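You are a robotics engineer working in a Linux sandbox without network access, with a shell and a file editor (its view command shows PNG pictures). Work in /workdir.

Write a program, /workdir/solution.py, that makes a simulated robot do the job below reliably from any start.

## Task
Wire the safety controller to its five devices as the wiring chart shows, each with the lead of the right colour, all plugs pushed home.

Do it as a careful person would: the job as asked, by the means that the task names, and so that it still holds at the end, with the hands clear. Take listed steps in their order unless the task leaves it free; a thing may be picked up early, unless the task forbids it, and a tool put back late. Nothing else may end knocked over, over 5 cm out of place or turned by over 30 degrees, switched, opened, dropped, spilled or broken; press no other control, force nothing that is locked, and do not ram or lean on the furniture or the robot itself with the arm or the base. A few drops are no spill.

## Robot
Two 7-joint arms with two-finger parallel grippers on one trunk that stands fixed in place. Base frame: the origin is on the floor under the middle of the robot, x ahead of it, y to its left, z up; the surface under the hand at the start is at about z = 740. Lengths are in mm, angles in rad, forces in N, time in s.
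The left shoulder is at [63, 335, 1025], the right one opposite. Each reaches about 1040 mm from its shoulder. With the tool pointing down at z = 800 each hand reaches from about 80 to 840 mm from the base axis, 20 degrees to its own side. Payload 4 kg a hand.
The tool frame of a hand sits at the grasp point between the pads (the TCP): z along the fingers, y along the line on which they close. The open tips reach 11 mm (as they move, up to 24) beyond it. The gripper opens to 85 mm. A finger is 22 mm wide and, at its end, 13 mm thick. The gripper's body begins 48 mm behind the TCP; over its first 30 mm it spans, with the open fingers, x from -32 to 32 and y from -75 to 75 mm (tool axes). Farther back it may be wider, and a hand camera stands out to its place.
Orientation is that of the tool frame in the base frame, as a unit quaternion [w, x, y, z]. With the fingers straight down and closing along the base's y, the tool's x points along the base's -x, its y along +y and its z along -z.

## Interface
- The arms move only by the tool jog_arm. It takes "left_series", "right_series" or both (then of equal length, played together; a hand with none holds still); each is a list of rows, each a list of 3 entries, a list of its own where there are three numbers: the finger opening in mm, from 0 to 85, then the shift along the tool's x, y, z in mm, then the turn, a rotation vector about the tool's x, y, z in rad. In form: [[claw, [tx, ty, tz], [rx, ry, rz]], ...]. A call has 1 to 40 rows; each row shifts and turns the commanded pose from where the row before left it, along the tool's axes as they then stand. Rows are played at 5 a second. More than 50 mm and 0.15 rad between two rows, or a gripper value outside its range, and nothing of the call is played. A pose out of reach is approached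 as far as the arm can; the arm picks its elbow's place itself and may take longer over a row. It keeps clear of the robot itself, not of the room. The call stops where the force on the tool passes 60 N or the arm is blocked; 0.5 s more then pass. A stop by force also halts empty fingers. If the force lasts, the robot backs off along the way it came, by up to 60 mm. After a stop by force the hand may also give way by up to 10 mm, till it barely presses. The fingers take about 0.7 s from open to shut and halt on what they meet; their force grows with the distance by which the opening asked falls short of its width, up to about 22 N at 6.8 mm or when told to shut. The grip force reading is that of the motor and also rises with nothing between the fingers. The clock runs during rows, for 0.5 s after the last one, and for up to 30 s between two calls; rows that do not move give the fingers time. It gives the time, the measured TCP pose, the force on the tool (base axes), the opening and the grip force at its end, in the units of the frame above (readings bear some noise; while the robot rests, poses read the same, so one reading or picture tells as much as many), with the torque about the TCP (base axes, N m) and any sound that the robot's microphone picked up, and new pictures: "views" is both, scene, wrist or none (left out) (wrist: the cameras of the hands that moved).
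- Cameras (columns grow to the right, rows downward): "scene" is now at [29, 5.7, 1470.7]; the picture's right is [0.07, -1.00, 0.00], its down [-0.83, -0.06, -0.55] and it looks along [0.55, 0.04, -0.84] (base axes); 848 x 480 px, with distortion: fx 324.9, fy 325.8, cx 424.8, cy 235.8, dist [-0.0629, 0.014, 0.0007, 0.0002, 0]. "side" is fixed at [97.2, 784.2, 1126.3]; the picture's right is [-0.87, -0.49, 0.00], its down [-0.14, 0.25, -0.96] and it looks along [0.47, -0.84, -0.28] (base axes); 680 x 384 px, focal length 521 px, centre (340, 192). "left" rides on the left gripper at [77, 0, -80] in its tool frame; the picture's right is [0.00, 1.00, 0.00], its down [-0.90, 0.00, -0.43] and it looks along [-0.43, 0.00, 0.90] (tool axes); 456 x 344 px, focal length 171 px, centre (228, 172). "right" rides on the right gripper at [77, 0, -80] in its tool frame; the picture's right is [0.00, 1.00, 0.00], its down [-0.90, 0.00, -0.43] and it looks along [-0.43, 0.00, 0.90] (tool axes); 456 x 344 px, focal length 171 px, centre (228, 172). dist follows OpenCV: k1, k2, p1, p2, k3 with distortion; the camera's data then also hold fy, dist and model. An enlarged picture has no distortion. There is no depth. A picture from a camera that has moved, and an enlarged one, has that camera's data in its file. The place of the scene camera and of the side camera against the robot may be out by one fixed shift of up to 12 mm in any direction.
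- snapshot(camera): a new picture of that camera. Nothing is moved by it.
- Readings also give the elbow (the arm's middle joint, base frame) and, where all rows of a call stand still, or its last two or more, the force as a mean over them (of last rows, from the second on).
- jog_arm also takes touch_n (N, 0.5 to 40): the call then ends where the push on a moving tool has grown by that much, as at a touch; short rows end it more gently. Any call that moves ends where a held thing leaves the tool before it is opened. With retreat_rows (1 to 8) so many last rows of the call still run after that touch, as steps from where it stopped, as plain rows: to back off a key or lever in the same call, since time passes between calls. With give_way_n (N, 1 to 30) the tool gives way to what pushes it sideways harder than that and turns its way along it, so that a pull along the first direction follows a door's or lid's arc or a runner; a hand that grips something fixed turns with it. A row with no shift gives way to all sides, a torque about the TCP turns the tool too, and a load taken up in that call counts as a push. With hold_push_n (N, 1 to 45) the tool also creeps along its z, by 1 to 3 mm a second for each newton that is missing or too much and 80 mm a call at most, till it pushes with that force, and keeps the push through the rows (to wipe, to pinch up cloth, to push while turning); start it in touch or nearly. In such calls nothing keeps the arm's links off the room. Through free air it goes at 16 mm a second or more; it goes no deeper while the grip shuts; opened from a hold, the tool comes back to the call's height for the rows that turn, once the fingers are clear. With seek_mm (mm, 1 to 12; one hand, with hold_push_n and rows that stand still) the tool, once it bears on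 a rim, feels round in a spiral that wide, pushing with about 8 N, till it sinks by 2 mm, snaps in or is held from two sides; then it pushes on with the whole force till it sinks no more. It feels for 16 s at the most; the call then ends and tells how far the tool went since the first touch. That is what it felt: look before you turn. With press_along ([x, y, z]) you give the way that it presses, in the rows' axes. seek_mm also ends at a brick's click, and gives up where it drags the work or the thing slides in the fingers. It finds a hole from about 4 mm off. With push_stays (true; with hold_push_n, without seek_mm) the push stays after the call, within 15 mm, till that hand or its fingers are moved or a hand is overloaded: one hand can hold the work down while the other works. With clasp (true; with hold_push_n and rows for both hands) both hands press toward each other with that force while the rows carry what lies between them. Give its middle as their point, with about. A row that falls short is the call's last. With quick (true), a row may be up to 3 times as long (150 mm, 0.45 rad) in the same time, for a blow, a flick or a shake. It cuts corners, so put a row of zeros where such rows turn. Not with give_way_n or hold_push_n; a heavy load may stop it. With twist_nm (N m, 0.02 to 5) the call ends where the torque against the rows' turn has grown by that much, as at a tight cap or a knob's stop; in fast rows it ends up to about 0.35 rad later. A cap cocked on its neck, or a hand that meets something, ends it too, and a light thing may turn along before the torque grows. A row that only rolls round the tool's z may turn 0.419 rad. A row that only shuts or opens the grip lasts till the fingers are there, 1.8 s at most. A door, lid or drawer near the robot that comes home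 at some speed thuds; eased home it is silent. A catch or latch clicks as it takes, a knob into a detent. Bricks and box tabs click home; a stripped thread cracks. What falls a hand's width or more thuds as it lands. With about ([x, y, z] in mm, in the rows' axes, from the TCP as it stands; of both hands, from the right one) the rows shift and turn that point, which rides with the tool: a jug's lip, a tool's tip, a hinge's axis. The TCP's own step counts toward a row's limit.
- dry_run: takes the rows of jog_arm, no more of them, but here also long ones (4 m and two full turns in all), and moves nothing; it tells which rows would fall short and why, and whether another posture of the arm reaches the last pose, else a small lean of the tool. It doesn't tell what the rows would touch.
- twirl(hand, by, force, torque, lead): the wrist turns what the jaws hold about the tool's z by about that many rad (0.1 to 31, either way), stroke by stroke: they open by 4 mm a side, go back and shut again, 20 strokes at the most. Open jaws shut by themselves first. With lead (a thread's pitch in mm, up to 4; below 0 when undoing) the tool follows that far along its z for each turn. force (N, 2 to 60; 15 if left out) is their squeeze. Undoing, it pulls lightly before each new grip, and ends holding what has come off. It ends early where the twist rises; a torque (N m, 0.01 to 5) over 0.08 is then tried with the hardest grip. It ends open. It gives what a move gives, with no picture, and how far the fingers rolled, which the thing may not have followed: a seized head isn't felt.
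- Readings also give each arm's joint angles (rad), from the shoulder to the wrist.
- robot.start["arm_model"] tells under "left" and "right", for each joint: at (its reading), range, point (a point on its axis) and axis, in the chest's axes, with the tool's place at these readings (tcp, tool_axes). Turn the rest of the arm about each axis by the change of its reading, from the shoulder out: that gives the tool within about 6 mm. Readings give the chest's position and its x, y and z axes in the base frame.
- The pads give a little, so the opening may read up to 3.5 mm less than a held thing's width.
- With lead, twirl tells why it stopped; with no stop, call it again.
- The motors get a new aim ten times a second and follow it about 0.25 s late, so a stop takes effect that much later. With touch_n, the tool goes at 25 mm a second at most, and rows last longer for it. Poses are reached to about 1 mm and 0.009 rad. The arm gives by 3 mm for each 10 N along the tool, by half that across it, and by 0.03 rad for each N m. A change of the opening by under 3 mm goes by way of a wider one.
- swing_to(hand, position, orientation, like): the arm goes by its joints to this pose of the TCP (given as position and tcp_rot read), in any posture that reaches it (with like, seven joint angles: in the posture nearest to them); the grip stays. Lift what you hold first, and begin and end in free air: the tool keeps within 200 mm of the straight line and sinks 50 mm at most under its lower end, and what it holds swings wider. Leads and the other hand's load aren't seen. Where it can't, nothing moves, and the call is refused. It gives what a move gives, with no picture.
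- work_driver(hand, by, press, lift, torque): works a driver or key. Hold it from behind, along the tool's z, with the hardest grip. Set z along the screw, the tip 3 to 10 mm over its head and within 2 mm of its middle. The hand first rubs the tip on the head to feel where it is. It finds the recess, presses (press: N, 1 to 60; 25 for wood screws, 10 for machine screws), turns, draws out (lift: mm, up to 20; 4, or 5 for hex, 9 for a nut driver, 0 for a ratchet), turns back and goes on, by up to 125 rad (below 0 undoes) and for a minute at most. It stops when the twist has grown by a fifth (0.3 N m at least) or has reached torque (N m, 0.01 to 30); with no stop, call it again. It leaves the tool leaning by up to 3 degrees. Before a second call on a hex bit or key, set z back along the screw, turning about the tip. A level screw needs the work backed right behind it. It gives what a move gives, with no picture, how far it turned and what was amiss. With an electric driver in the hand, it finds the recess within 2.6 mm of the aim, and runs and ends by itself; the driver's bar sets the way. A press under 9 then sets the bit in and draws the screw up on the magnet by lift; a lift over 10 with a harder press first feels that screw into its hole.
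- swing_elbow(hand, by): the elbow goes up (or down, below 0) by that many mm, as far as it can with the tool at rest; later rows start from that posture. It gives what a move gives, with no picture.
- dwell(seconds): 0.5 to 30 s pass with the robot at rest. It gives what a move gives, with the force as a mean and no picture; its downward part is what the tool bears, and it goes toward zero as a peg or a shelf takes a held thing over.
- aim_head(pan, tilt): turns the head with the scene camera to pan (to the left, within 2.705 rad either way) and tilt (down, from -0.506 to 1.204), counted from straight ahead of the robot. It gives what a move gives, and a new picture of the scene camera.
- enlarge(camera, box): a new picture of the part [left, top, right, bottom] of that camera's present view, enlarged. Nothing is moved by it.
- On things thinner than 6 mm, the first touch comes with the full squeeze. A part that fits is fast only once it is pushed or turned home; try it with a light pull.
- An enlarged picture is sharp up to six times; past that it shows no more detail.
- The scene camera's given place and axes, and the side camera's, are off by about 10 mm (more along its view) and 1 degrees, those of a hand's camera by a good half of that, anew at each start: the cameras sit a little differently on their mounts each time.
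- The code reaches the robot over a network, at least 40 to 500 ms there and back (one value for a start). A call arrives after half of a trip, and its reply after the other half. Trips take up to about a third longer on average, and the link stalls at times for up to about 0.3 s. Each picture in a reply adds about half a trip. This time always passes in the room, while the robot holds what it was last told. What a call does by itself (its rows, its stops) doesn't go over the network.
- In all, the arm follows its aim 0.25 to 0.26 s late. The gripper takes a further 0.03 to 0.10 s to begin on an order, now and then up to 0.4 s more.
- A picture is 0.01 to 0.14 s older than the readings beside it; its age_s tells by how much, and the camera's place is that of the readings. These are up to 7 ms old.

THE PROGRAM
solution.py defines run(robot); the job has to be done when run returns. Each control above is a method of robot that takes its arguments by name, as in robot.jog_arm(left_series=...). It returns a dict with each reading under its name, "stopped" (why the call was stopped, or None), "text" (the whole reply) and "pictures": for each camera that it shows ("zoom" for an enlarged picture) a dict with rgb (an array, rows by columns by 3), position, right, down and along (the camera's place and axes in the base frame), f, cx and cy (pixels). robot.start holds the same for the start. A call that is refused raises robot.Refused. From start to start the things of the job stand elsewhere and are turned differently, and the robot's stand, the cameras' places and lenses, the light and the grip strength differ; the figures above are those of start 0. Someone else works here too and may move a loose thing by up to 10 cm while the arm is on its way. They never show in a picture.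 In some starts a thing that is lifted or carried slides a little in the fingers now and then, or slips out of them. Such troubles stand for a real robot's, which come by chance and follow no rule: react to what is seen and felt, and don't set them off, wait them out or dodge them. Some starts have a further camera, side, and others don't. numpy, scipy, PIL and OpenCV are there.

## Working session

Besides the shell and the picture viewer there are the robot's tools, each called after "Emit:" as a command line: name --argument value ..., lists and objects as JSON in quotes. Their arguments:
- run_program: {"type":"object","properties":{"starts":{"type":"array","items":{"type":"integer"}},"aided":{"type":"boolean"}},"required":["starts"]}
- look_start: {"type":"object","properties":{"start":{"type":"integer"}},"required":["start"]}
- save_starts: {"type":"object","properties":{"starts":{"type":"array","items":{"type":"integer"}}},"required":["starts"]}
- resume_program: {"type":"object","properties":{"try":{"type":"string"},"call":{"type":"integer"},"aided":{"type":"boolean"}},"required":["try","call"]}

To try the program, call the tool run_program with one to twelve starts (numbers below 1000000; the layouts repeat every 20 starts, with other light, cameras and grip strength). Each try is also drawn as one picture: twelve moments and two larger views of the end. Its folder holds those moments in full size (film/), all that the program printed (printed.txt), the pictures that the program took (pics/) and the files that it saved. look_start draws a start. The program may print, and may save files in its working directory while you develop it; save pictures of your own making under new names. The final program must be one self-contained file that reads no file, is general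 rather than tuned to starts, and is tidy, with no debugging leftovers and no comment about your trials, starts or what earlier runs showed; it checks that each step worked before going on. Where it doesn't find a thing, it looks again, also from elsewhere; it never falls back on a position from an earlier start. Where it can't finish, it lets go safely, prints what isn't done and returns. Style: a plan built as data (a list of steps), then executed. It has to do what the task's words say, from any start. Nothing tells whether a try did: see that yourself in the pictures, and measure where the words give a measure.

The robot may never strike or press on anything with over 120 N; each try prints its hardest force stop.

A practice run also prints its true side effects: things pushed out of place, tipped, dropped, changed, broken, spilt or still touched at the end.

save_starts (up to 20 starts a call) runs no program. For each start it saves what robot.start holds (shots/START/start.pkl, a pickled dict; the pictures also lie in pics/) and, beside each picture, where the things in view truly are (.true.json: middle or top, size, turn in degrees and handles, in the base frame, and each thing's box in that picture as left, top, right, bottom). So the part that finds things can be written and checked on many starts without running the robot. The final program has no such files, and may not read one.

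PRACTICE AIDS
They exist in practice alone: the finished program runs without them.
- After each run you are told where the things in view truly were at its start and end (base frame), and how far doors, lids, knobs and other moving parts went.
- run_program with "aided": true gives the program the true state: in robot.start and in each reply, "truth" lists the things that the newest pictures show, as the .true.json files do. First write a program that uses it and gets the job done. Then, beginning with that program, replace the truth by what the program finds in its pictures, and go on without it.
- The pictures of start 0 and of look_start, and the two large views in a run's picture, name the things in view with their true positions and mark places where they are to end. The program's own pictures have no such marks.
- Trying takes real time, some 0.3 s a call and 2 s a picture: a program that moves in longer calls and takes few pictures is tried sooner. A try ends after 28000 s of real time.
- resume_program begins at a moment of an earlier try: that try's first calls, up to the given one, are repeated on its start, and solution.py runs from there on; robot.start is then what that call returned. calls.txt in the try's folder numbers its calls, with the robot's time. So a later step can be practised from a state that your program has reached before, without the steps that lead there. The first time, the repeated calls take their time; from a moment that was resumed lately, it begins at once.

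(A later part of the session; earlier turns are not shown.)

```bash
cd /workdir; cat src/f_holds.py
```

```text
# ---------------------------------------------------------------- where to take hold

# How a part of a lead is gripped: the tool's pitch, the opening, the tips' height while still shut, the widths held.
Grip = namedtuple("Grip", "pitch opening entry widths")
BY_PLUG = Grip(0.25, 26.0, 18.5, (14.0, 18.0))
BY_CABLE = Grip(0.05, 16.0, 11.0, (1.5, 7.5))

Hold = namedtuple("Hold", "cost grip place yaw gap")
# A hand takes hold and draws the lead along the table to `end`; then it carries the plug on or lets go.
Way = namedtuple("Way", "cost side hold end plug_place carries")

# Discs that have to be free: along, across, radius.
OVER_PLUG = np.array([(-38, 0, 6), (-28, 0, 8), (-18, 0, 12), (-8, 0, 16), (0, 0, 16), (10, 0, 12), (24, 0, 8)], float)
ON_PLUG = np.array([(s, 0, 5) for s in range(-26, 27, 4)], float)
SHUT_FINGERS = np.array([(-3, 0, 15), (3, 0, 15)], float)
CARRY_HEIGHTS = (120.0, 160.0)


def open_fingers(grip):
    return np.array([(s, side * (grip.opening / 2 + 6.5), 8) for s in (-5, 5) for side in (-1, 1)])


def tool_pose(rail, hold):
    """Where the tool stands to grip there, with the finger tips hold.gap above the table."""
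    axes, pitch = tool_axes(rail.yaw + hold.yaw, hold.grip.pitch), hold.grip.pitch
    depth = FINGER_TIP - (PLUG_HALF - hold.gap - FINGER_HALF_WIDTH * np.sin(pitch)) / np.cos(pitch)
    return rail.point(*hold.place, LYING) - depth * axes[:, 2], axes


def carrying_leeway(rail, side, place, yaw, socket):
    """An arm's leeway for lifting a plug that lies so and putting it into the socket."""
    lifted = rail.point(place[..., 0] - 15, place[..., 1], 80.0)
    seated = rail.point(SEATED_AT, SOCKET_Y[socket], 20.0)
    return np.minimum(leeway(side, lifted, rail.yaw + yaw, BY_PLUG.pitch),
                      leeway(side, seated, rail.yaw, BY_PLUG.pitch))


class Spot:
    """A loose plug seen from above, and the room that everything else leaves around it."""

    def __init__(self, ground, plug, rail, seated, failures):
        self.ground, self.plug, self.rail, self.failures = ground, plug, rail, failures
        self.cable = ground.trace(plug, 190.0)
        own = self._body(plug, 23) | ground.stroke(self.cable, 11)
        there = {name: cv2.morphologyEx((share > 0.5).astype(np.uint8), cv2.MORPH_OPEN, disc(3)) > 0
                 for name, share in ground.cable.items()}
        for other in ground.plugs("white"):
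            there["white"] |= self._body(other, 16) & (other.score > 0.6)
        there["white"] &= ~self._body(plug, 23)
        there[plug.colour] &= ~own
        anything = np.any(list(there.values()), axis=0)
        plugs = cv2.morphologyEx(anything.astype(np.uint8), cv2.MORPH_OPEN, disc(13)) > 0
        hanging = np.any([there[name] & (name in seated.values()) for name in there], axis=0)
        self.room, self.room_from_plugs, self.room_from_hanging = (
            cv2.distanceTransform((~taken & ground.seen).astype(np.uint8), cv2.DIST_L2, 5)
            for taken in (anything, plugs, hanging))
        self.solids = np.concatenate(
            [rail.corners([-4], np.arange(-370, 300, 15), np.arange(-50, 85, 15))]
            + [rail.corners([-52, -40, -25, -10], SOCKET_Y[k] + np.array([-6, 6]), [-8, 8]) for k in seated])

    def _body(self, plug, width):
        return self.ground.stroke(placed(np.array([[-20.0, 0], [22, 0]]), plug.place, plug.yaw), width)

    def _crowding(self, room, discs, place, yaw, margin=0.0):
        """How deep anything reaches into the discs."""
        return (discs[:, 2] + margin - self.ground.at(room, placed(discs, place, yaw))).max(-1).clip(0)

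    def _tried(self, place):
        return sum(8 * np.exp(-((place - failed) ** 2).sum(-1) / 14 ** 2) for failed in self.failures)

    def _plug_hold(self):
        place, yaw = self.plug.place + GRIP_AT * heading(self.plug.yaw)[:2], self.plug.yaw
        pads = open_fingers(BY_PLUG)
        cost = (2 * self._crowding(self.room_from_hanging, SHUT_FINGERS, place, yaw)
                + 3 * self._crowding(self.room_from_plugs, pads, place, yaw)
                + 2 * self._crowding(self.room, ON_PLUG[3:-5], self.plug.place, yaw))
        gap = 6.5 if self._crowding(self.room, pads, place, yaw) > 0 else 1.5
        return Hold(cost + self._tried(place), BY_PLUG, place, yaw, gap)

    def _cable_holds(self):
        for i in range(3, len(self.cable) - 2, 2):
            place, (dx, dy) = self.cable[i], self.cable[i - 2] - self.cable[i + 2]
            yaw = np.arctan2(dy, dx)
            cost = (2 * self._crowding(self.room, SHUT_FINGERS, place, yaw)
                    + self._crowding(self.room, open_fingers(BY_CABLE), place, yaw))
            yield Hold(1 + 0.15 * (i - 3) + cost + self._tried(place), BY_CABLE, place, yaw, 0.5)

    def _fits(self, hold):
        return not clashes(*tool_pose(self.rail, hold), self.solids)

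    def ways(self, socket, shifts):
        """The ways to get the plug to the socket or to a better place, cheapest first, after so many shifts."""
        body, plug = self._plug_hold(), self.plug
        cost = (body.cost + self._crowding(self.room_from_hanging, OVER_PLUG, plug.place, plug.yaw)
                + self._crowding(self.room, ON_PLUG, plug.place, plug.yaw))
        spare = {side: carrying_leeway(self.rail, side, plug.place, plug.yaw, socket) for side in SIDES}
        ways = [Way(cost + np.exp(-spare[side] / 30), side, body, body, plug.place, True) for side in SIDES
                if spare[side] > -15 and self._fits(body)]
        holds = [body, *self._cable_holds()]
        holds += [hold._replace(yaw=wrapped(hold.yaw + np.pi)) for hold in holds]
        for (hold, carries), side in product([(body, True)] + [(hold, False) for hold in holds], SIDES):
            if self._leeway(side, hold, hold.place, hold.yaw) > 0 and self._fits(hold):
                ways += self._drawn(hold, side, socket, carries, shifts)
        return sorted(ways, key=lambda way: way.cost)

    def _leeway(self, side, hold, place, yaw):
        return leeway(side, self.rail.point(place[..., 0], place[..., 1], 30.0), self.rail.yaw + yaw, hold.grip.pitch)

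    def _drawn(self, hold, side, socket, carries, shifts):
        """The best way to draw the lead from this hold. A lead that is let go springs part of the way back."""
        lever = self.plug.place - hold.place
        slack = max(0.0, np.linalg.norm(lever) - 50) / 100
        spins = np.clip(-self.plug.yaw * np.array([0, 0.5, 1]), -2.0, 2.0) if slack < 0.3 else [0.0]
        moves = np.array(list(product(range(-130, 51, 10), range(-120, 121, 10), spins)))
        step, spin = moves[:, :2], moves[:, 2]
        length = np.linalg.norm(step, axis=1)

        def plug_place(part):
            return placed(lever[None], hold.place + part * step, part * spin)[:, 0]

        def awkward(part):
            place, yaw = plug_place(part), self.plug.yaw + part * spin
            spare = np.max([carrying_leeway(self.rail, arm, place, yaw, socket) for arm in ([side] if carries else SIDES)], 0)
            cost = 0.7 * self._crowding(self.room, OVER_PLUG, place, yaw, 4.0 if carries else 9.0)
            cost += 0.2 * (20 - spare).clip(0, 200)
            if not carries:
                x, y = place.T
                cost += 0.15 * (x + 95).clip(0) + 0.3 * (-270 - x).clip(0) + 0.15 * (np.abs(y + 40) - 400).clip(0)
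            return cost

        trailing = -heading(np.arctan2(lever[1], lever[0]))[:2]
        astray = np.linalg.norm(step - (step @ trailing).clip(0)[:, None] * trailing, axis=1)
        track = hold.place + np.linspace(0.2, 1, 12)[:, None] * step[:, None]
        cost = (hold.cost + 0.015 * length + np.abs(spin) + 0.25 * slack * astray + self._tried(plug_place(1.0))
                + 0.7 * (14 - self.ground.at(self.room_from_hanging, track).min(-1)).clip(0)
                + 0.5 * (18 - self.ground.at(self.room_from_plugs, track).min(-1)).clip(0))
        if carries:
            cost += 1 + awkward(1.0)
        else:
            cost += (2 + 2 * shifts + 0.75 * awkward(1.0) + 0.25 * awkward(0.6)
                     + 0.15 * (min(35 + 30 * shifts, 120) - length - 30 * np.abs(spin)).clip(0))
        useful = (length + 50 * np.abs(spin) > 9) & (self._leeway(side, hold, hold.place + step, hold.yaw + spin) > 0)
        for i in np.flatnonzero(useful)[np.argsort(cost[useful])][:20]:
            passed = [hold._replace(place=hold.place + part * step[i], yaw=hold.yaw + part * spin[i]) for part in (1.0, 0.7, 0.35)]
            if all(map(self._fits, passed)):
                return [Way(cost[i], side, hold, passed[0], plug_place(1.0)[i], carries)]
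        return []


# ---------------------------------------------------------------- in which order


def finished_shape(lead):
    """Roughly where a lead hangs once both its plugs are in."""
    a, b = SOCKET_Y[list(lead.sockets)]
    bulge = 4 / 3 * np.sqrt(max(205 ** 2 - (a - b) ** 2 / 4, 0.0))
    t = np.linspace(0, 1, 60)
    return np.column_stack([SEATED_AT - NOSE_TIP - 3 * bulge * t * (1 - t), a + (b - a) * t * t * (3 - 2 * t)])


def wiring_order(leads, loose, ground):
    """Leads that lie on top come first, and finished ones cover as few loose plugs as may be."""
    def harm(first, later):
        covered = sum(np.exp(-(cdist(finished_shape(first), [plug.place]).min() / 28) ** 2)
                      for plug in loose[later.colour])
        on_top = (ground.cable[later.colour] > 0.6) & (ground.cable[first.colour] < 0.3)
        crossing = sum((ground.stroke(ground.trace(plug, 220.0), 1) & on_top).sum() for plug in loose[first.colour])
        return covered + 0.7 * min(1.0, crossing / 8)

    harms = {pair: harm(*pair) for pair in permutations(leads, 2)}
    return min(permutations(leads), key=lambda order: sum(harms[pair] for pair in combinations(order, 2)))
```

```bash
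cd /workdir; cat src/e_hand.py
```

```text
# ---------------------------------------------------------------- the hands

ELBOW_OUT = [-0.9, 0.6, -1.5, 1.7, 0.6, 1.45, 2.3]
PARK = np.array([330.0, 460.0, 1080.0])
OPEN = 85.0
SHOULDER = np.array([63.0, 335.0, 1025.0])
WRIST_BEHIND_TCP = 310.0
WRIST_REACH = 722.0
FINGER_TIP = 24.0
FINGER_HALF_WIDTH = 11.0
# The gripper along the tool's z: z, extent on the camera's side, extent on the other side, half its span.
HULL = np.array([(-140, 100, 48, 76), (-62, 100, 38, 76), (-48, 34, 34, 72), (-32, 20, 20, 49),
                 (-15, 14, 14, 35), (FINGER_TIP, 11, 11, 26)])


def leeway(side, points, yaw, pitch):
    """By how many mm an arm can do better than put its tool there; below zero it can't."""
    yaw = yaw * SIDES[side] + 0 * points[..., 0]
    offset = points * [1, SIDES[side], 1] - SHOULDER
    fingers = np.stack([np.sin(pitch) * np.cos(yaw), np.sin(pitch) * np.sin(yaw), 0 * yaw - np.cos(pitch)], -1)
    inmost = np.maximum(-1.0, np.arctan2(offset[..., 1], offset[..., 0]) - 0.7)
    return np.minimum(WRIST_REACH - np.linalg.norm(offset - WRIST_BEHIND_TCP * fingers, axis=-1),
                      150 * np.minimum(yaw - inmost, 1.7 - yaw))


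def clashes(position, axes, solids, margin=4.0):
    """Whether any of the solid points lies within the gripper."""
    x, y, z = ((solids - position) @ axes).T
    behind, ahead, span = (np.interp(z, HULL[:, 0], extent) + margin for extent in HULL[:, 1:].T)
    return bool(((z < FINGER_TIP) & (x < behind) & (-x < ahead) & (np.abs(y) < span)).any())


class Hand:
    """One arm. `aim` and `aim_axes` are where its tool would rest with no load on it."""

    def __init__(self, robot, side):
        self.robot, self.side = robot, side
        self.reply = robot.start
        self.aim, self.aim_axes = self.position, self.axes
        self.opening = min(self.width, OPEN)
        self.parked = False

    @property
    def position(self):
        return np.array(self.reply[f"{self.side}_position"], float)

    @property
    def axes(self):
        return Rotation.from_quat(np.roll(self.reply[f"{self.side}_tcp_rot"], -1)).as_matrix()

    @property
    def width(self):
        return self.reply[f"{self.side}_width"]

    def heard(self, sound):
        return any(line.startswith("heard") and sound in line for line in self.reply["text"].splitlines())

    def rows(self, path, step, turn_step):
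        """Rows that lead from the present aim through the poses of the path."""
        rows, position, axes = [], self.aim, self.aim_axes
        for goal, goal_axes in path:
            shift, spin = goal - position, turn_between(axes, goal_axes)
            count = int(np.ceil(max(1, np.linalg.norm(shift) / step, np.linalg.norm(spin) / turn_step)))
            for i in range(count):
                now = axes @ turn(spin * i / count)
                rows.append([float(self.opening), (now.T @ shift / count).tolist(), (spin / count).tolist()])
            position, axes = goal, goal_axes
        return rows

    def still(self, count):
        return [[float(self.opening), [0.0] * 3, [0.0] * 3]] * count

    def reaches(self, path):
        rows = self.rows(path, 150, 0.8)[:40]
        text = self.robot.dry_run(**{f"{self.side}_series": rows})["text"]
        log('  dry', self.side, text[:150])  # DEV
        return text.startswith("every")

    def play(self, rows, **options):
        """Plays rows; returns why they were stopped, or None."""
        self.parked = False
        for first in range(0, len(rows), 40):
            self.reply = self.robot.jog_arm(**{f"{self.side}_series": rows[first:first + 40]}, **options)
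            log('     ', self.side, 't', self.reply['clock'], 'p', self.position, 'F', self.reply[self.side + '_ft_force'], 'w', self.width, self.reply['stopped'], [l for l in self.reply['text'].split('\n') if l.startswith('heard')], options.get('touch_n', ''))  # DEV
            if self.reply["stopped"]:
                self.aim, self.aim_axes = self.position, self.axes
                return self.reply["stopped"]
        return None

    def follow(self, path, step=40, rest=0, **options):
        rows = self.rows(path, step, min(0.12, step / 150)) + self.still(rest)
        self.aim, self.aim_axes = path[-1]
        return self.play(rows, **options)

    def move(self, position, axes=None, **options):
        return self.follow([(position, self.aim_axes if axes is None else axes)], **options)

    def travel(self, position, axes=None, **options):
        """A move through free air that has to arrive."""
        for _ in range(3):
            stopped = self.move(position, axes, **options)
            if not stopped:
                return
            if "left the tool" not in stopped:
                break
        raise Trouble(f"the {self.side} hand was stopped: {stopped}")

    def grip(self, opening):
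        self.opening = opening
        self.play(self.still(4))

    def park(self):
        """Takes the hand out of the head's view, with the elbow out so that the wrist can turn both ways."""
        if self.parked:
            return
        position, axes = PARK * [1, SIDES[self.side], 1], tool_axes(0.2 * SIDES[self.side], 0.0)
        self.travel(position, axes)
        orientation = np.roll(Rotation.from_matrix(axes).as_quat(), 1)
        try:
            self.reply = self.robot.swing_to(hand=self.side, position=position.tolist(),
                                             orientation=orientation.tolist(), like=ELBOW_OUT)
        except self.robot.Refused:
            self.aim, self.aim_axes = self.position, self.axes
        self.parked = True
```

```bash
cd /workdir; cat src/c_leads.py; cat dev/devlog.py; cat dev/lg.sh; cat dev/nv.py; cat dev/ov.py; cat dev/base.py; ls dev runs | head -150; nproc; free -g
```

```text
# ---------------------------------------------------------------- the leads

# Hue, its leeway and the least strength of each colour, in log colour against the table's grey.
HUES = {"red": (-0.45, 0.42, 0.4), "yellow": (0.40, 0.42, 0.45), "green": (1.85, 0.55, 0.17), "blue": (3.21, 0.5, 0.33)}
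COLOURS = (*HUES, "white")
LYING = PLUG_HALF - SOCKET_HEIGHT
CABLE_STEP = 5.0

# Points on a plug's outline: along, across, outward normal, half the height of the edge there, weight.
OUTLINE = np.array(
    [(s, side * 8.0, 0, side, 5.5, 1.0) for side in (-1, 1) for s in np.arange(-14.5, 9, 2.5)]
    + [(-17.5, side * 6.0, -0.9, side * 0.44, 5.0, 1.5) for side in (-1, 1)]
    + [(11.0, side * 6.5, 0.8, side * 0.6, 5.0, 1.0) for side in (-1, 1)]
    + [(12.0, t, 1, 0, 5.0, 0.7) for t in (-3, 0, 3)]
    + [(s, side * (9.0 + 0.2 * s), -0.2, side * 0.98, 1.0, 1.0) for side in (-1, 1) for s in (-21.5, -24, -26.5)]
    + [(s, side * 2.6, 0, side, 0.5, 0.7) for side in (-1, 1) for s in range(-31, -44, -3)])
NOSE = np.array([(s, side * 4.0, 0, side, 1.0, 1.0) for side in (-1, 1) for s in (20, 23, 26)]
                + [(NOSE_TIP, t, 1, 0, 3.0, 1.0) for t in (-2, 0, 2)])
INSIDE = np.array([(s, t) for s in range(-14, 10, 3) for t in (-5, 0, 5)], float)

Plug = namedtuple("Plug", "colour place yaw score")


def disc(size):
    return cv2.getStructuringElement(cv2.MORPH_ELLIPSE, (size, size))


def blurred(picture, sigma):
    return cv2.GaussianBlur(picture, (0, 0), sigma)


def placed(shape, place, yaw):
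    """The points of a flat shape, turned by yaw and moved to place; both may be arrays."""
    c, s = np.cos(yaw)[..., None], np.sin(yaw)[..., None]
    return np.asarray(place)[..., None, :] + np.stack(
        [c * shape[..., 0] - s * shape[..., 1], s * shape[..., 0] + c * shape[..., 1]], -1)


def slopes(picture):
    """The gradient, levelled off at one."""
    slope = np.array(np.gradient(blurred(picture, 0.7)))
    return slope / np.hypot(np.hypot(*slope), 1.0)


def log_colour(rgb):
    """Brightness and the two axes of colour, on a log scale."""
    r, g, b = np.moveaxis(np.log(rgb + np.float32(6)), -1, 0)
    return (r + g + b) / 3, np.stack([(r - b) / 2 ** 0.5, (2 * g - r - b) / 6 ** 0.5], -1)


def colour_shares(tint):
    """For each of the four strong colours, a map from 0 to 1 of where it is."""
    strength, hue = np.hypot(tint[..., 0], tint[..., 1]), np.arctan2(tint[..., 1], tint[..., 0])
    return {name: np.clip(strength / least - 0.5, 0, 1) * (np.abs(wrapped(hue - middle)) < leeway)
            for name, (middle, leeway, least) in HUES.items()}


class Ground:
    """A plan view of one level of the rail frame, one pixel to the mm, and the leads in it."""

    def __init__(self, views, rail, xs, ys, level=LYING):
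        self.corner = np.array([xs[0], ys[0]], float)
        self.eye = rail.local(views[0].position) - [0, 0, level]
        x, y = np.meshgrid(np.arange(*xs), np.arange(*ys), indexing="ij")
        grid = rail.point(x, y, level)
        rgb, self.seen = views[0].sample(grid).astype(np.float32), views[0].shows(grid, 1)
        for view in views[1:]:
            more, shown = view.sample(grid).astype(np.float32), view.shows(grid, 1)
            both, new = shown & self.seen, shown & ~self.seen
            rgb[new] = more[new] * np.median((rgb[both] + 1) / (more[both] + 1), axis=0)
            self.seen |= shown
        light, tint = log_colour(blurred(rgb, 0.6))
        tint -= np.median(tint[self.seen & (x < -20)][::7], axis=0)
        self.share = {name: share * self.seen for name, share in colour_shares(tint).items()}
        self.coloured = np.max(list(self.share.values()), axis=0)
        plain = self.seen & (cv2.dilate(self.coloured, disc(3)) < 0.5)
        pale = light / 0.12 + tint[..., 0] / 0.05
        around = median_filter(pale[1::3, 1::3], footprint=np.indices((21, 21)).prod(0) % 2, mode="mirror")
        pale = np.maximum(pale - cv2.resize(around, pale.shape[::-1]), (rgb.min(-1) - 215) / 20).clip(0, 1) * plain
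        self.share["white"] = pale * (cv2.morphologyEx(light, cv2.MORPH_TOPHAT, disc(27)) / 0.15).clip(0, 1)
        self.cable = dict(self.share)
        ridge = cv2.morphologyEx(light, cv2.MORPH_TOPHAT, disc(9))
        headroom = np.log(261.0) - (light - ridge)
        self.cable["white"] = pale * (ridge / (0.8 * headroom).clip(0.04, 0.15) - 0.2).clip(0, 1)
        self.relief = slopes(light / 0.03)
        self.rgb = rgb  # DEV

    def at(self, picture, points):
        index = np.moveaxis(points - self.corner, -1, 0)
        return map_coordinates(picture, index, order=1, mode="constant", output=np.float32)

    def foreign(self, colour):
        """Where the leads of the other colours are."""
        return np.max([there for name, there in self.cable.items() if name != colour], axis=0)

    def stroke(self, points, width):
        """A mask of the line through the points."""
        pixels = (points - self.corner)[:, ::-1].round().astype(np.int32)
        return cv2.polylines(np.zeros(self.seen.shape, np.uint8), [pixels], False, 1, width) > 0

    def _slope(self, colour):
        return self.relief if colour == "white" else slopes(self.share[colour] / 0.08)

    def _edges(self, outline, slope, hidden, poses):
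        """How well the picture's slopes point into an outline, and how far each of its points is hidden."""
        place, yaw = poses[..., :2], poses[..., 2]
        normals = placed(outline[:, 2:4], np.zeros(2), yaw)
        slant = (place - self.eye[:2])[..., None, :] / self.eye[2]
        points = placed(outline[:, :2], place, yaw)
        points += normals * (np.abs((normals * slant).sum(-1)) * outline[:, 4])[..., None]
        return (-self.at(slope[0], points) * normals[..., 0] - self.at(slope[1], points) * normals[..., 1],
                self.at(hidden, points))

    def plugs(self, colour, near=None, reach=0.0):
        """The likely plugs of a colour, best first."""
        slope, foreign = self._slope(colour), self.foreign(colour)
        hidden = cv2.dilate(foreign, disc(3))
        filled = np.maximum(self.share[colour], 0.7 * cv2.dilate(foreign, disc(5)))
        own = self.share[colour]
        cable = np.maximum(blurred(self.cable[colour], 1.0), 0.5 * foreign)

        def score(poses):
            body, covered = self._edges(OUTLINE, slope, hidden, poses)
            body = np.average(np.maximum(body, 1.4 * covered - 1), -1, OUTLINE[:, 5])
            nose = np.abs(self._edges(NOSE, self.relief, hidden, poses)[0]).mean(-1)
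            inside = placed(INSIDE, poses[..., :2], poses[..., 2])
            return (0.8 * body + 0.2 * nose) * np.minimum(self.at(filled, inside).mean(-1),
                                                          2 * self.at(own, inside).mean(-1))

        blobs = blurred(filled, 3.5) + 0.3 * blurred(own, 3.5)
        peaks = np.argwhere((blobs > 0.9) & (blobs >= cv2.dilate(blobs, np.ones((9, 9)))))
        seeds = []
        for seed in peaks[np.argsort(-blobs[tuple(peaks.T)])] + self.corner:
            if ((seed[0] < -15 if near is None else np.linalg.norm(seed - near) < reach)
                    and all(np.linalg.norm(seed - other) > 10 for other in seeds)):
                seeds.append(seed)
        found = []
        for seed in seeds[:14]:
            yaws = np.arange(-np.pi, np.pi, np.pi / 18)
            places = placed(np.array(list(product((-6.0, -2, 2, 6, 10, 14), (-3, -1, 1, 3)))), seed, yaws)
            poses = np.dstack([places, np.broadcast_to(yaws[:, None], places.shape[:2])]).reshape(-1, 3)
            scores = score(poses)
            forward = np.cos(poses[:, 2] - poses[scores.argmax(), 2])
            for way in (forward > 0, forward < 0):
                pose = poses[way][scores[way].argmax()]
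                for step in (2.0, 1.0, 1.0, 0.5, 0.25):
                    tries = pose + step * np.array(list(product((-1, 0, 1), repeat=3))) * [1, 1, 0.04]
                    fits = score(tries)
                    pose = tries[fits.argmax()]
                if fits.max() > 0.3:
                    plug = Plug(colour, pose[:2], wrapped(pose[2]), 0.0)
                    held = np.sort(self.at(cable, self._follow(cable, plug, 50.0)[1:]))[:6].mean()
                    found.append(plug._replace(score=fits.max() * min(1.0, 0.4 + held)))
        kept = []
        for plug in sorted(found, key=lambda plug: -plug.score):
            body = placed(INSIDE, plug.place, plug.yaw)
            if all(cdist(body, placed(INSIDE, other.place, other.yaw)).min() > 3 for other in kept):
                kept.append(plug)
        return kept

    def plug_in_socket(self, colour, socket):
        """How far a plug of this colour stands out from its home in the socket; None if there is none."""
        out = np.arange(-5.0, 16.0, 0.5)
        poses = np.column_stack(np.broadcast_arrays(SEATED_AT - out, SOCKET_Y[socket], 0.0))
        fits = np.average(self._edges(OUTLINE, self._slope(colour), self.coloured, poses)[0], -1, OUTLINE[:, 5])
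        return out[fits.argmax()] if fits.max() > 0.3 else None

    def _follow(self, cable, plug, length):
        paths = (plug.place - NOSE_TIP * heading(plug.yaw)[:2])[None, None]
        yaws, scores = np.array([plug.yaw]), np.zeros(1)
        bends = np.linspace(-0.3, 0.3, 9)
        for _ in range(int(length / CABLE_STEP)):
            yaws = yaws[:, None] + bends
            ends = paths[:, -1:] - CABLE_STEP * np.stack([np.cos(yaws), np.sin(yaws)], -1)
            scores = scores[:, None] + self.at(cable, ends) - 4 * bends ** 2
            best = np.unravel_index(np.argsort(-scores, axis=None)[:150], scores.shape)
            paths, yaws, scores = np.concatenate([paths[best[0]], ends[best][:, None]], 1), yaws[best], scores[best]
        return paths[0]

    def trace(self, plug, length):
        """Points along the cable, from the plug's tail on, as far as it can be followed."""
        cable = np.maximum(blurred(self.cable[plug.colour], 1.0), 0.5 * self.foreign(plug.colour))
        path = self._follow(cable, plug, length)
        lost = np.convolve(self.at(cable, path) < 0.25, np.ones(3), "valid") >= 3
        return path[:max(lost.argmax(), 6)] if lost.any() else path


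import pickle
np.set_printoptions(suppress=True, precision=1, linewidth=200)
LOG = open('log.txt', 'w')
COUNT = [0]
def log(*a):
    print(*a, file=LOG, flush=True)
def keep(name, thing):
    if name != 'survey':
        COUNT[0] += 1; name = f'{name}{COUNT[0]:03d}'; log('  kept', name)
    pickle.dump(thing, open(name + '.pkl', 'wb'))
r=$1; shift
for s in "$@"; do echo "--- $s"; grep -E '^(order|==|  depth|  trouble|  FAILED|  pressed|  dry (left|right) [^e])' runs/${r}_start$s/log.txt | sed -e 's/array//g' -e "s/[][(),':]//g" | cut -c1-150 | awk '/^==/{printf "\n%s", $0; next} {printf " |%s", $0}' | tr -s ' ' | cut -c1-230; echo; grep check runs/${r}_start$s/log.txt | awk '{printf "%s%s:%s%s ", substr($2,1,1),$3,$4,($5=="True"?"E":"")}'; echo; grep -o "heard: [^]]*" runs/${r}_start$s/log.txt | sort | uniq -c | tr -s ' \n' ' '; echo; done
# usage: nv.py RUN:n,n,n ... (near numbers; a-b ranges) -> v/a.png
exec(open('/workdir/dev/base.py').read()); exec(open('/workdir/dev/spotviz.py').read())
import os
SOCK=dict(white=(6, 9), red=(1, 2), blue=(5, 7), green=(4, 8), yellow=(0, 3))
def spot_of(r,n):
    s=ld(f'runs/{r}/survey.pkl'); rail=Rail(s['pose']); d=ld(f'runs/{r}/near{n:03d}.pkl')
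    v=View(d['pic'],s['errors'][CAMERAS.index(d['side'])]); g=Ground([v],rail,d['xs'],d['ys'])
    ps=[p for p in g.plugs(d['colour'],d['place'],140.) if p.score>0.4 and p.place[0]<-10]
    if not ps: return g,None,d
    p=max(ps,key=lambda p:p.score-np.linalg.norm(p.place-d['place'])/120)
    return g,Spot(g,p,rail,d['seated'],d['failures']),d
if __name__=='__main__':
  ims=[]; T=[]; SH=int(os.environ.get('SH',0))
  for a in sys.argv[1:]:
    r,sel=a.split(':'); ns=[]
    for x in sel.split(','):
        lo,*hi=x.split('-'); ns+=list(range(int(lo),int(hi[0] if hi else lo)+1))
    for n in ns:
        if not os.path.exists(f'runs/{r}/near{n:03d}.pkl'): continue
        g,spot,d=spot_of(r,n)
        if spot is None: ims.append(bgr(np.clip(g.rgb,0,255).astype(np.uint8)[::-1,::-1])); continue
        k=d.get('socket',[k for k in SOCK[d['colour']] if k not in d['seated']][0])
        t=time.process_time(); ways=spot.ways(k,SH); T.append(time.process_time()-t)
        ims.append(draw(spot,min(ways,key=lambda w:w.cost) if ways else None,f'{r[9:]}/{n}',1.3))
  mont(ims,'v/a.png',4); print(np.round(T,1))
exec(open('/workdir/dev/base.py').read())
def ortho(r,f,step=1.5):
    s=ld(f'runs/{r}/survey.pkl'); rail=Rail(s['pose']); d=ld(f)
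    xs=np.arange(45,-360,-step); ys=np.arange(380,-440,-step)
    Y,X=np.meshgrid(ys,xs); G=rail.point(X,Y,-42.)
    vs=[View(p,s['errors'][0]) for p in d['pics']]
    im=bgr(np.where((Y>-30)[...,None],vs[0].sample(G),vs[-1].sample(G)))
    cv2.putText(im,r[4:]+' '+f[-6:-4],(3,im.shape[0]-5),0,0.5,(0,255,255),1)
    return im
if __name__=='__main__':
    ims=[]
    for r in sys.argv[1:]:
        r,*sel=r.split(':')
        fs=sorted(glob.glob(f'runs/{r}/over*.pkl'))
        if sel: fs=[fs[int(i)] for i in sel[0].split(',')]
        ims+=[ortho(r,f) for f in fs]
    mont(ims,"v/b.png",3)
import sys, pickle, glob, time
sys.path.insert(0,'/workdir/dev')
from mont import mont
log=print
for f in ('a_head','b_rail','c_leads','d_chart','e_hand','f_holds'):
    exec(open(f'/workdir/src/{f}.py').read())
np.set_printoptions(suppress=True, precision=1, linewidth=200)
def ld(f): return pickle.load(open(f,'rb'))
def bgr(a): return np.ascontiguousarray(a[:,:,::-1])
dev:
aided.py
aided2.py
base.py
data.py
devlog.py
find0.py
lg.sh
mont.py
nv.py
ov.py
spotviz.py
t1.py
t10.py
t11.py
t12.py
t13.py
t14.py
t2.py
t3.py
t4.py
t5.py
t6.py
t7.py
t8.py
t9.py
util.py
x.py

runs:
002_start3
003_start0
004_start0
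005_start0
005_start15
005_start6
005_start8
006_start0
006_start9
007_start9
008_start9
009_start0
009_start1
009_start10
009_start18
009_start2
009_start3
009_start4
009_start5
009_start7
009_start9
010_start9
011_start23
011_start25
011_start26
011_start28
011_start31
011_start32
011_start33
011_start34
011_start35
011_start36
011_start37
011_start39
012_start9
013_start9
014_start40
014_start43
014_start45
014_start46
015_start41
015_start42
015_start44
015_start47
015_start48
015_start49
015_start50
015_start51
015_start52
015_start53
015_start54
015_start55
2
               total        used        free      shared  buff/cache   available
Mem:               3           0           2           0           1           3
Swap:              0           0           0
```

```bash
cd /workdir; bash dev/lg.sh 015 51 | cut -c1-170 | head -120
```

```text
--- 51
 |order yellow 0 yellow 3 green 4 green 8 white 9 white 6 blue 7 blue 5 red 2 red 1
== yellow 0 -111. -20. -0.48 Carry l 0.1 plug 1.5 120.0 | depth 2.1 -0.2 1.5 snap
== yellow 3 -136. -63. -1.25 Carry r 0.1 plug 1.5 160.0 | depth -0.4 0.4 1.3 snap
== green 4 -69. -243. -0.09 Carry r 0.0 plug 1.5 120.0 | depth 2.1 0.3 1.7 snap
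== green 8 -72. -295. -0.87 Carry r 0.0 plug 1.5 160.0 | depth 0.2 -0.4 1. snap
== white 9 -127. -185. 0.10 Shift l 4.1 cable43 0.5 -30. -60. -0.05
== white 9 -154. -252. -0.09 Carry r 0.0 plug 1.5 120.0 | depth 1.5 0.2 1. snap
== white 6 -129. -126. 0.85 Carry l 0.2 plug 1.5 160.0 | depth -127.1 -59.2 98.6 stopped in row 9 left hand the force on the tool changed by as much as was asked; the com
== white 6 -132. -131. 0.89 Shift l 7.0 cable72 0.5 -20. 30. 0.00
== white 6 -156. -99. 1.02 Carry l 0.1 plug 6.5 160.0 | depth -0.5 -0.9 1.6 snap
== blue 7 -55. 74. -0.13 Carry r 0.0 plug 1.5 120.0 | depth 1.1 0.4 1.4 snap
== blue 5 -29. 144. 0.20 Shift l 4.8 cable42 0.5 -90. -20. 0.00
== blue 5 -105. 148. 0.36 Carry r 0.0 plug 1.5 160.0 | depth -0.6 0.2 1.5 snap
== red 2 -111. 37. 0.27 Shift r 30.0 cable56 0.5 -80. 20. -0.27 | trouble the fingers closed to 1.5 mm
== red 2 -112. 35. 0.24 Carry l 24.6 plug 6.5 120.0 50. 110. 0.00 | trouble the lead caught on something
== red 2 -89. 76. 0.42 Carry l 1.3 plug 1.5 120.0 0. 20. 0.00 | trouble the fingers closed to 22.2 mm
== red 2 -91. 72. 0.37 Carry l 8.8 plug 6.5 120.0 30. 20. 0.00 | trouble the fingers closed to 23.0 mm
== red 2 -94. 63. 0.24 Carry l 10.6 plug 6.5 120.0 -30. 20. 0.00 | trouble the fingers closed to 0.0 mm
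== red 2 -98. 58. 0.20 Carry l 13.1 plug 6.5 120.0 -30. 30. 0.00 | trouble the lead caught on something
== red 2 -123. 82. 0.57 Carry l 0.4 plug 1.5 120.0 | depth -123.6 4.3 71.1 stopped in row 8 left hand the force on the tool changed by as much as was asked; the commanded
== red 2 -118. 82. 0.45 Carry l 7.4 plug 1.5 120.0 | depth -117.7 5.5 66.7 stopped in row 7 left hand the force on the tool changed by as much as was asked; the commanded
== red 2 -145. 207. 0.72 Carry l 0.0 plug 1.5 120.0 | depth 0.2 -0.1 0.8 snap
== red 1 -112. 82. 0.42 Carry l 16.7 plug 6.5 160.0 | depth -108.7 -76.9 78.3 stopped in row 8 left hand the force on the tool changed by as much as was asked; the comman
== red 1 -116. 79. 0.64 Carry l 25.1 plug 6.5 160.0 50. -20. -0.64 | trouble the fingers closed to 22.1 mm
== red 1 -116. 77. 0.65 Carry l 31.4 plug 6.5 160.0 50. 40. -0.65 | trouble the fingers closed to 22.5 mm | FAILED plug the red lead into its device no loose red plug is 
== red 1 -123. 50. -0.00 Carry l 10.9 plug 6.5 160.0 50. 0. 0.00 | trouble the fingers closed to 0.0 mm
== red 1 -119. 43. -0.09 Carry l 13.9 plug 6.5 160.0 50. 0. 0.00 | depth -67.1 -86.1 110.2 stopped in row 11 left hand the force on the tool changed by as much as was ask
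== red 1 -74. 52. -0.20 Carry l 8.1 plug 6.5 160.0 | depth -71.3 -83. 106.6 stopped in row 11 left hand the force on the tool changed by as much as was asked; the command
== yellow 3 -37. -10. -0.44 Shift l 38.2 cable162 0.5 -10. 30. 0.00
== yellow 3 -56. 9. -0.60 Shift l 56.9 cable72 0.5 -70. 90. 0.00 | trouble the fingers closed to 0.0 mm
== yellow 3 -55. 8. -0.52 Shift l 52.1 cable102 0.5 0. 50. 0.00 | trouble the fingers closed to 0.0 mm
== yellow 3 -55. 8. -0.48 Shift l 44.9 cable42 0.5 -20. -80. 0.24 | trouble the fingers closed to 0.0 mm
== yellow 3 -54. 8. -0.52 Shift l 55.2 cable52 0.5 -80. -120. 0.26 | trouble the fingers closed to 0.0 mm
== yellow 3 -54. 8. -0.51 Shift l 61.1 cable142 0.5 -20. 10. 0.00 | trouble the lead caught on something
== yellow 3 -54. 9. -0.49 Shift l 61.1 cable82 0.5 -70. 80. 0.00 | trouble the fingers closed to 0.0 mm
== yellow 3 -54. 7. -0.39 Shift l 65.4 cable101 0.5 -50. 70. 0.00 | trouble the fingers closed to 0.0 mm
== yellow 3 -55. 7. -0.36 Shift l 58.7 cable42 0.5 -20. -80. 0.18 | trouble the fingers closed to 0.0 mm | FAILED plug the yellow lead into its controller the plug would 
== red 1 -105. 35. -0.66 Carry l 17.3 plug 6.5 160.0 -50. 70. 0.00 | trouble the lead caught on something
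== red 1 -111. 48. -0.51 Shift r 23.4 cable113 0.5 30. -10. 0.00 | trouble the fingers closed to 0.0 mm
== red 1 -111. 47. -0.55 Carry l 28.2 plug 6.5 160.0 -40. 60. 0.00 | trouble the lead caught on something
== red 1 -109. 44. -0.74 Carry l 33.9 plug 6.5 160.0 -20. 70. 0.00 | trouble the lead caught on something
== red 1 -114. 39. -0.86 Shift l 31.6 cable42 0.5 -110. -60. 0.00 | trouble the fingers closed to 0.0 mm
== red 1 -122. 35. 2.31 Shift r 46.9 cable42 0.5 -60. 60. -1.15 | trouble the fingers closed to 0.2 mm
== red 1 -105. 31. -0.62 Shift r 26.9 cable115 0.5 20. 10. 0.00 | trouble the fingers closed to 0.0 mm
== red 1 -106. 32. -0.63 Carry l 35.6 plug 6.5 160.0 -40. 80. 0.00 | trouble the lead caught on something
== red 1 -112. 43. -0.54 Carry l 43.5 plug 6.5 160.0 -30. 70. 0.00 | trouble the lead caught on something | FAILED plug the red lead into its device the plug would not go
== yellow 3 -60. -5. -0.41 Shift l 48.8 cable170 0.5 -10. 10. 0.00 | trouble the fingers closed to 0.0 mm
== yellow 3 -61. -6. -0.42 Shift l 48.6 cable42 0.5 -10. -70. 0.42
== yellow 3 -111. -92. -0.90 Carry l 19.6 plug 6.5 160.0 0. -10. 0.45 | depth -109.5 -132.3 95.4 stopped in row 9 left hand the force on the tool changed by as much as wa
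== yellow 3 -115. -99. -0.64 Carry r 7.7 plug 1.5 160.0 | depth -113.5 -131.6 96.2 stopped in row 9 right hand the force on the tool changed by as much as was asked; the 
== yellow 3 -117. -92. -0.70 Carry l 15.9 plug 1.5 160.0 20. 10. 0.70 | depth -1.7 0.1 3.1 None | trouble the plug did not snap in
== yellow 3 -97. -78. -0.56 Carry r 2.0 plug 1.5 160.0 | depth -0.7 -0.6 5. None | trouble the plug did not snap in
== yellow 3 -103. -74. -0.61 Carry r 8.6 plug 6.5 160.0 | depth -3.2 0.6 1. snap |order b 5 red 1

r1:NoneE r2:2.0 y0:0.0 y3:10.0 g4:2.0 g8:0.5 b5:0.5 b7:0.5 w6:-1.0 w9:-1.0 r1:NoneE r2:2.0 y0:0.0 y3:NoneE g4:2.0 g8:0.5 b5:0.5 b7:0.5 w6:-2.0 w9:-1.0 r1:NoneE r2:0.5 y0:
 1 heard: pop' 10 heard: snap' 
```

```bash
cd /workdir; ls runs/015_start51/over*.pkl | wc -l; python dev/ov.py 015_start51:0,2,4,6,8,10,11,12,17
```

```text
55
```

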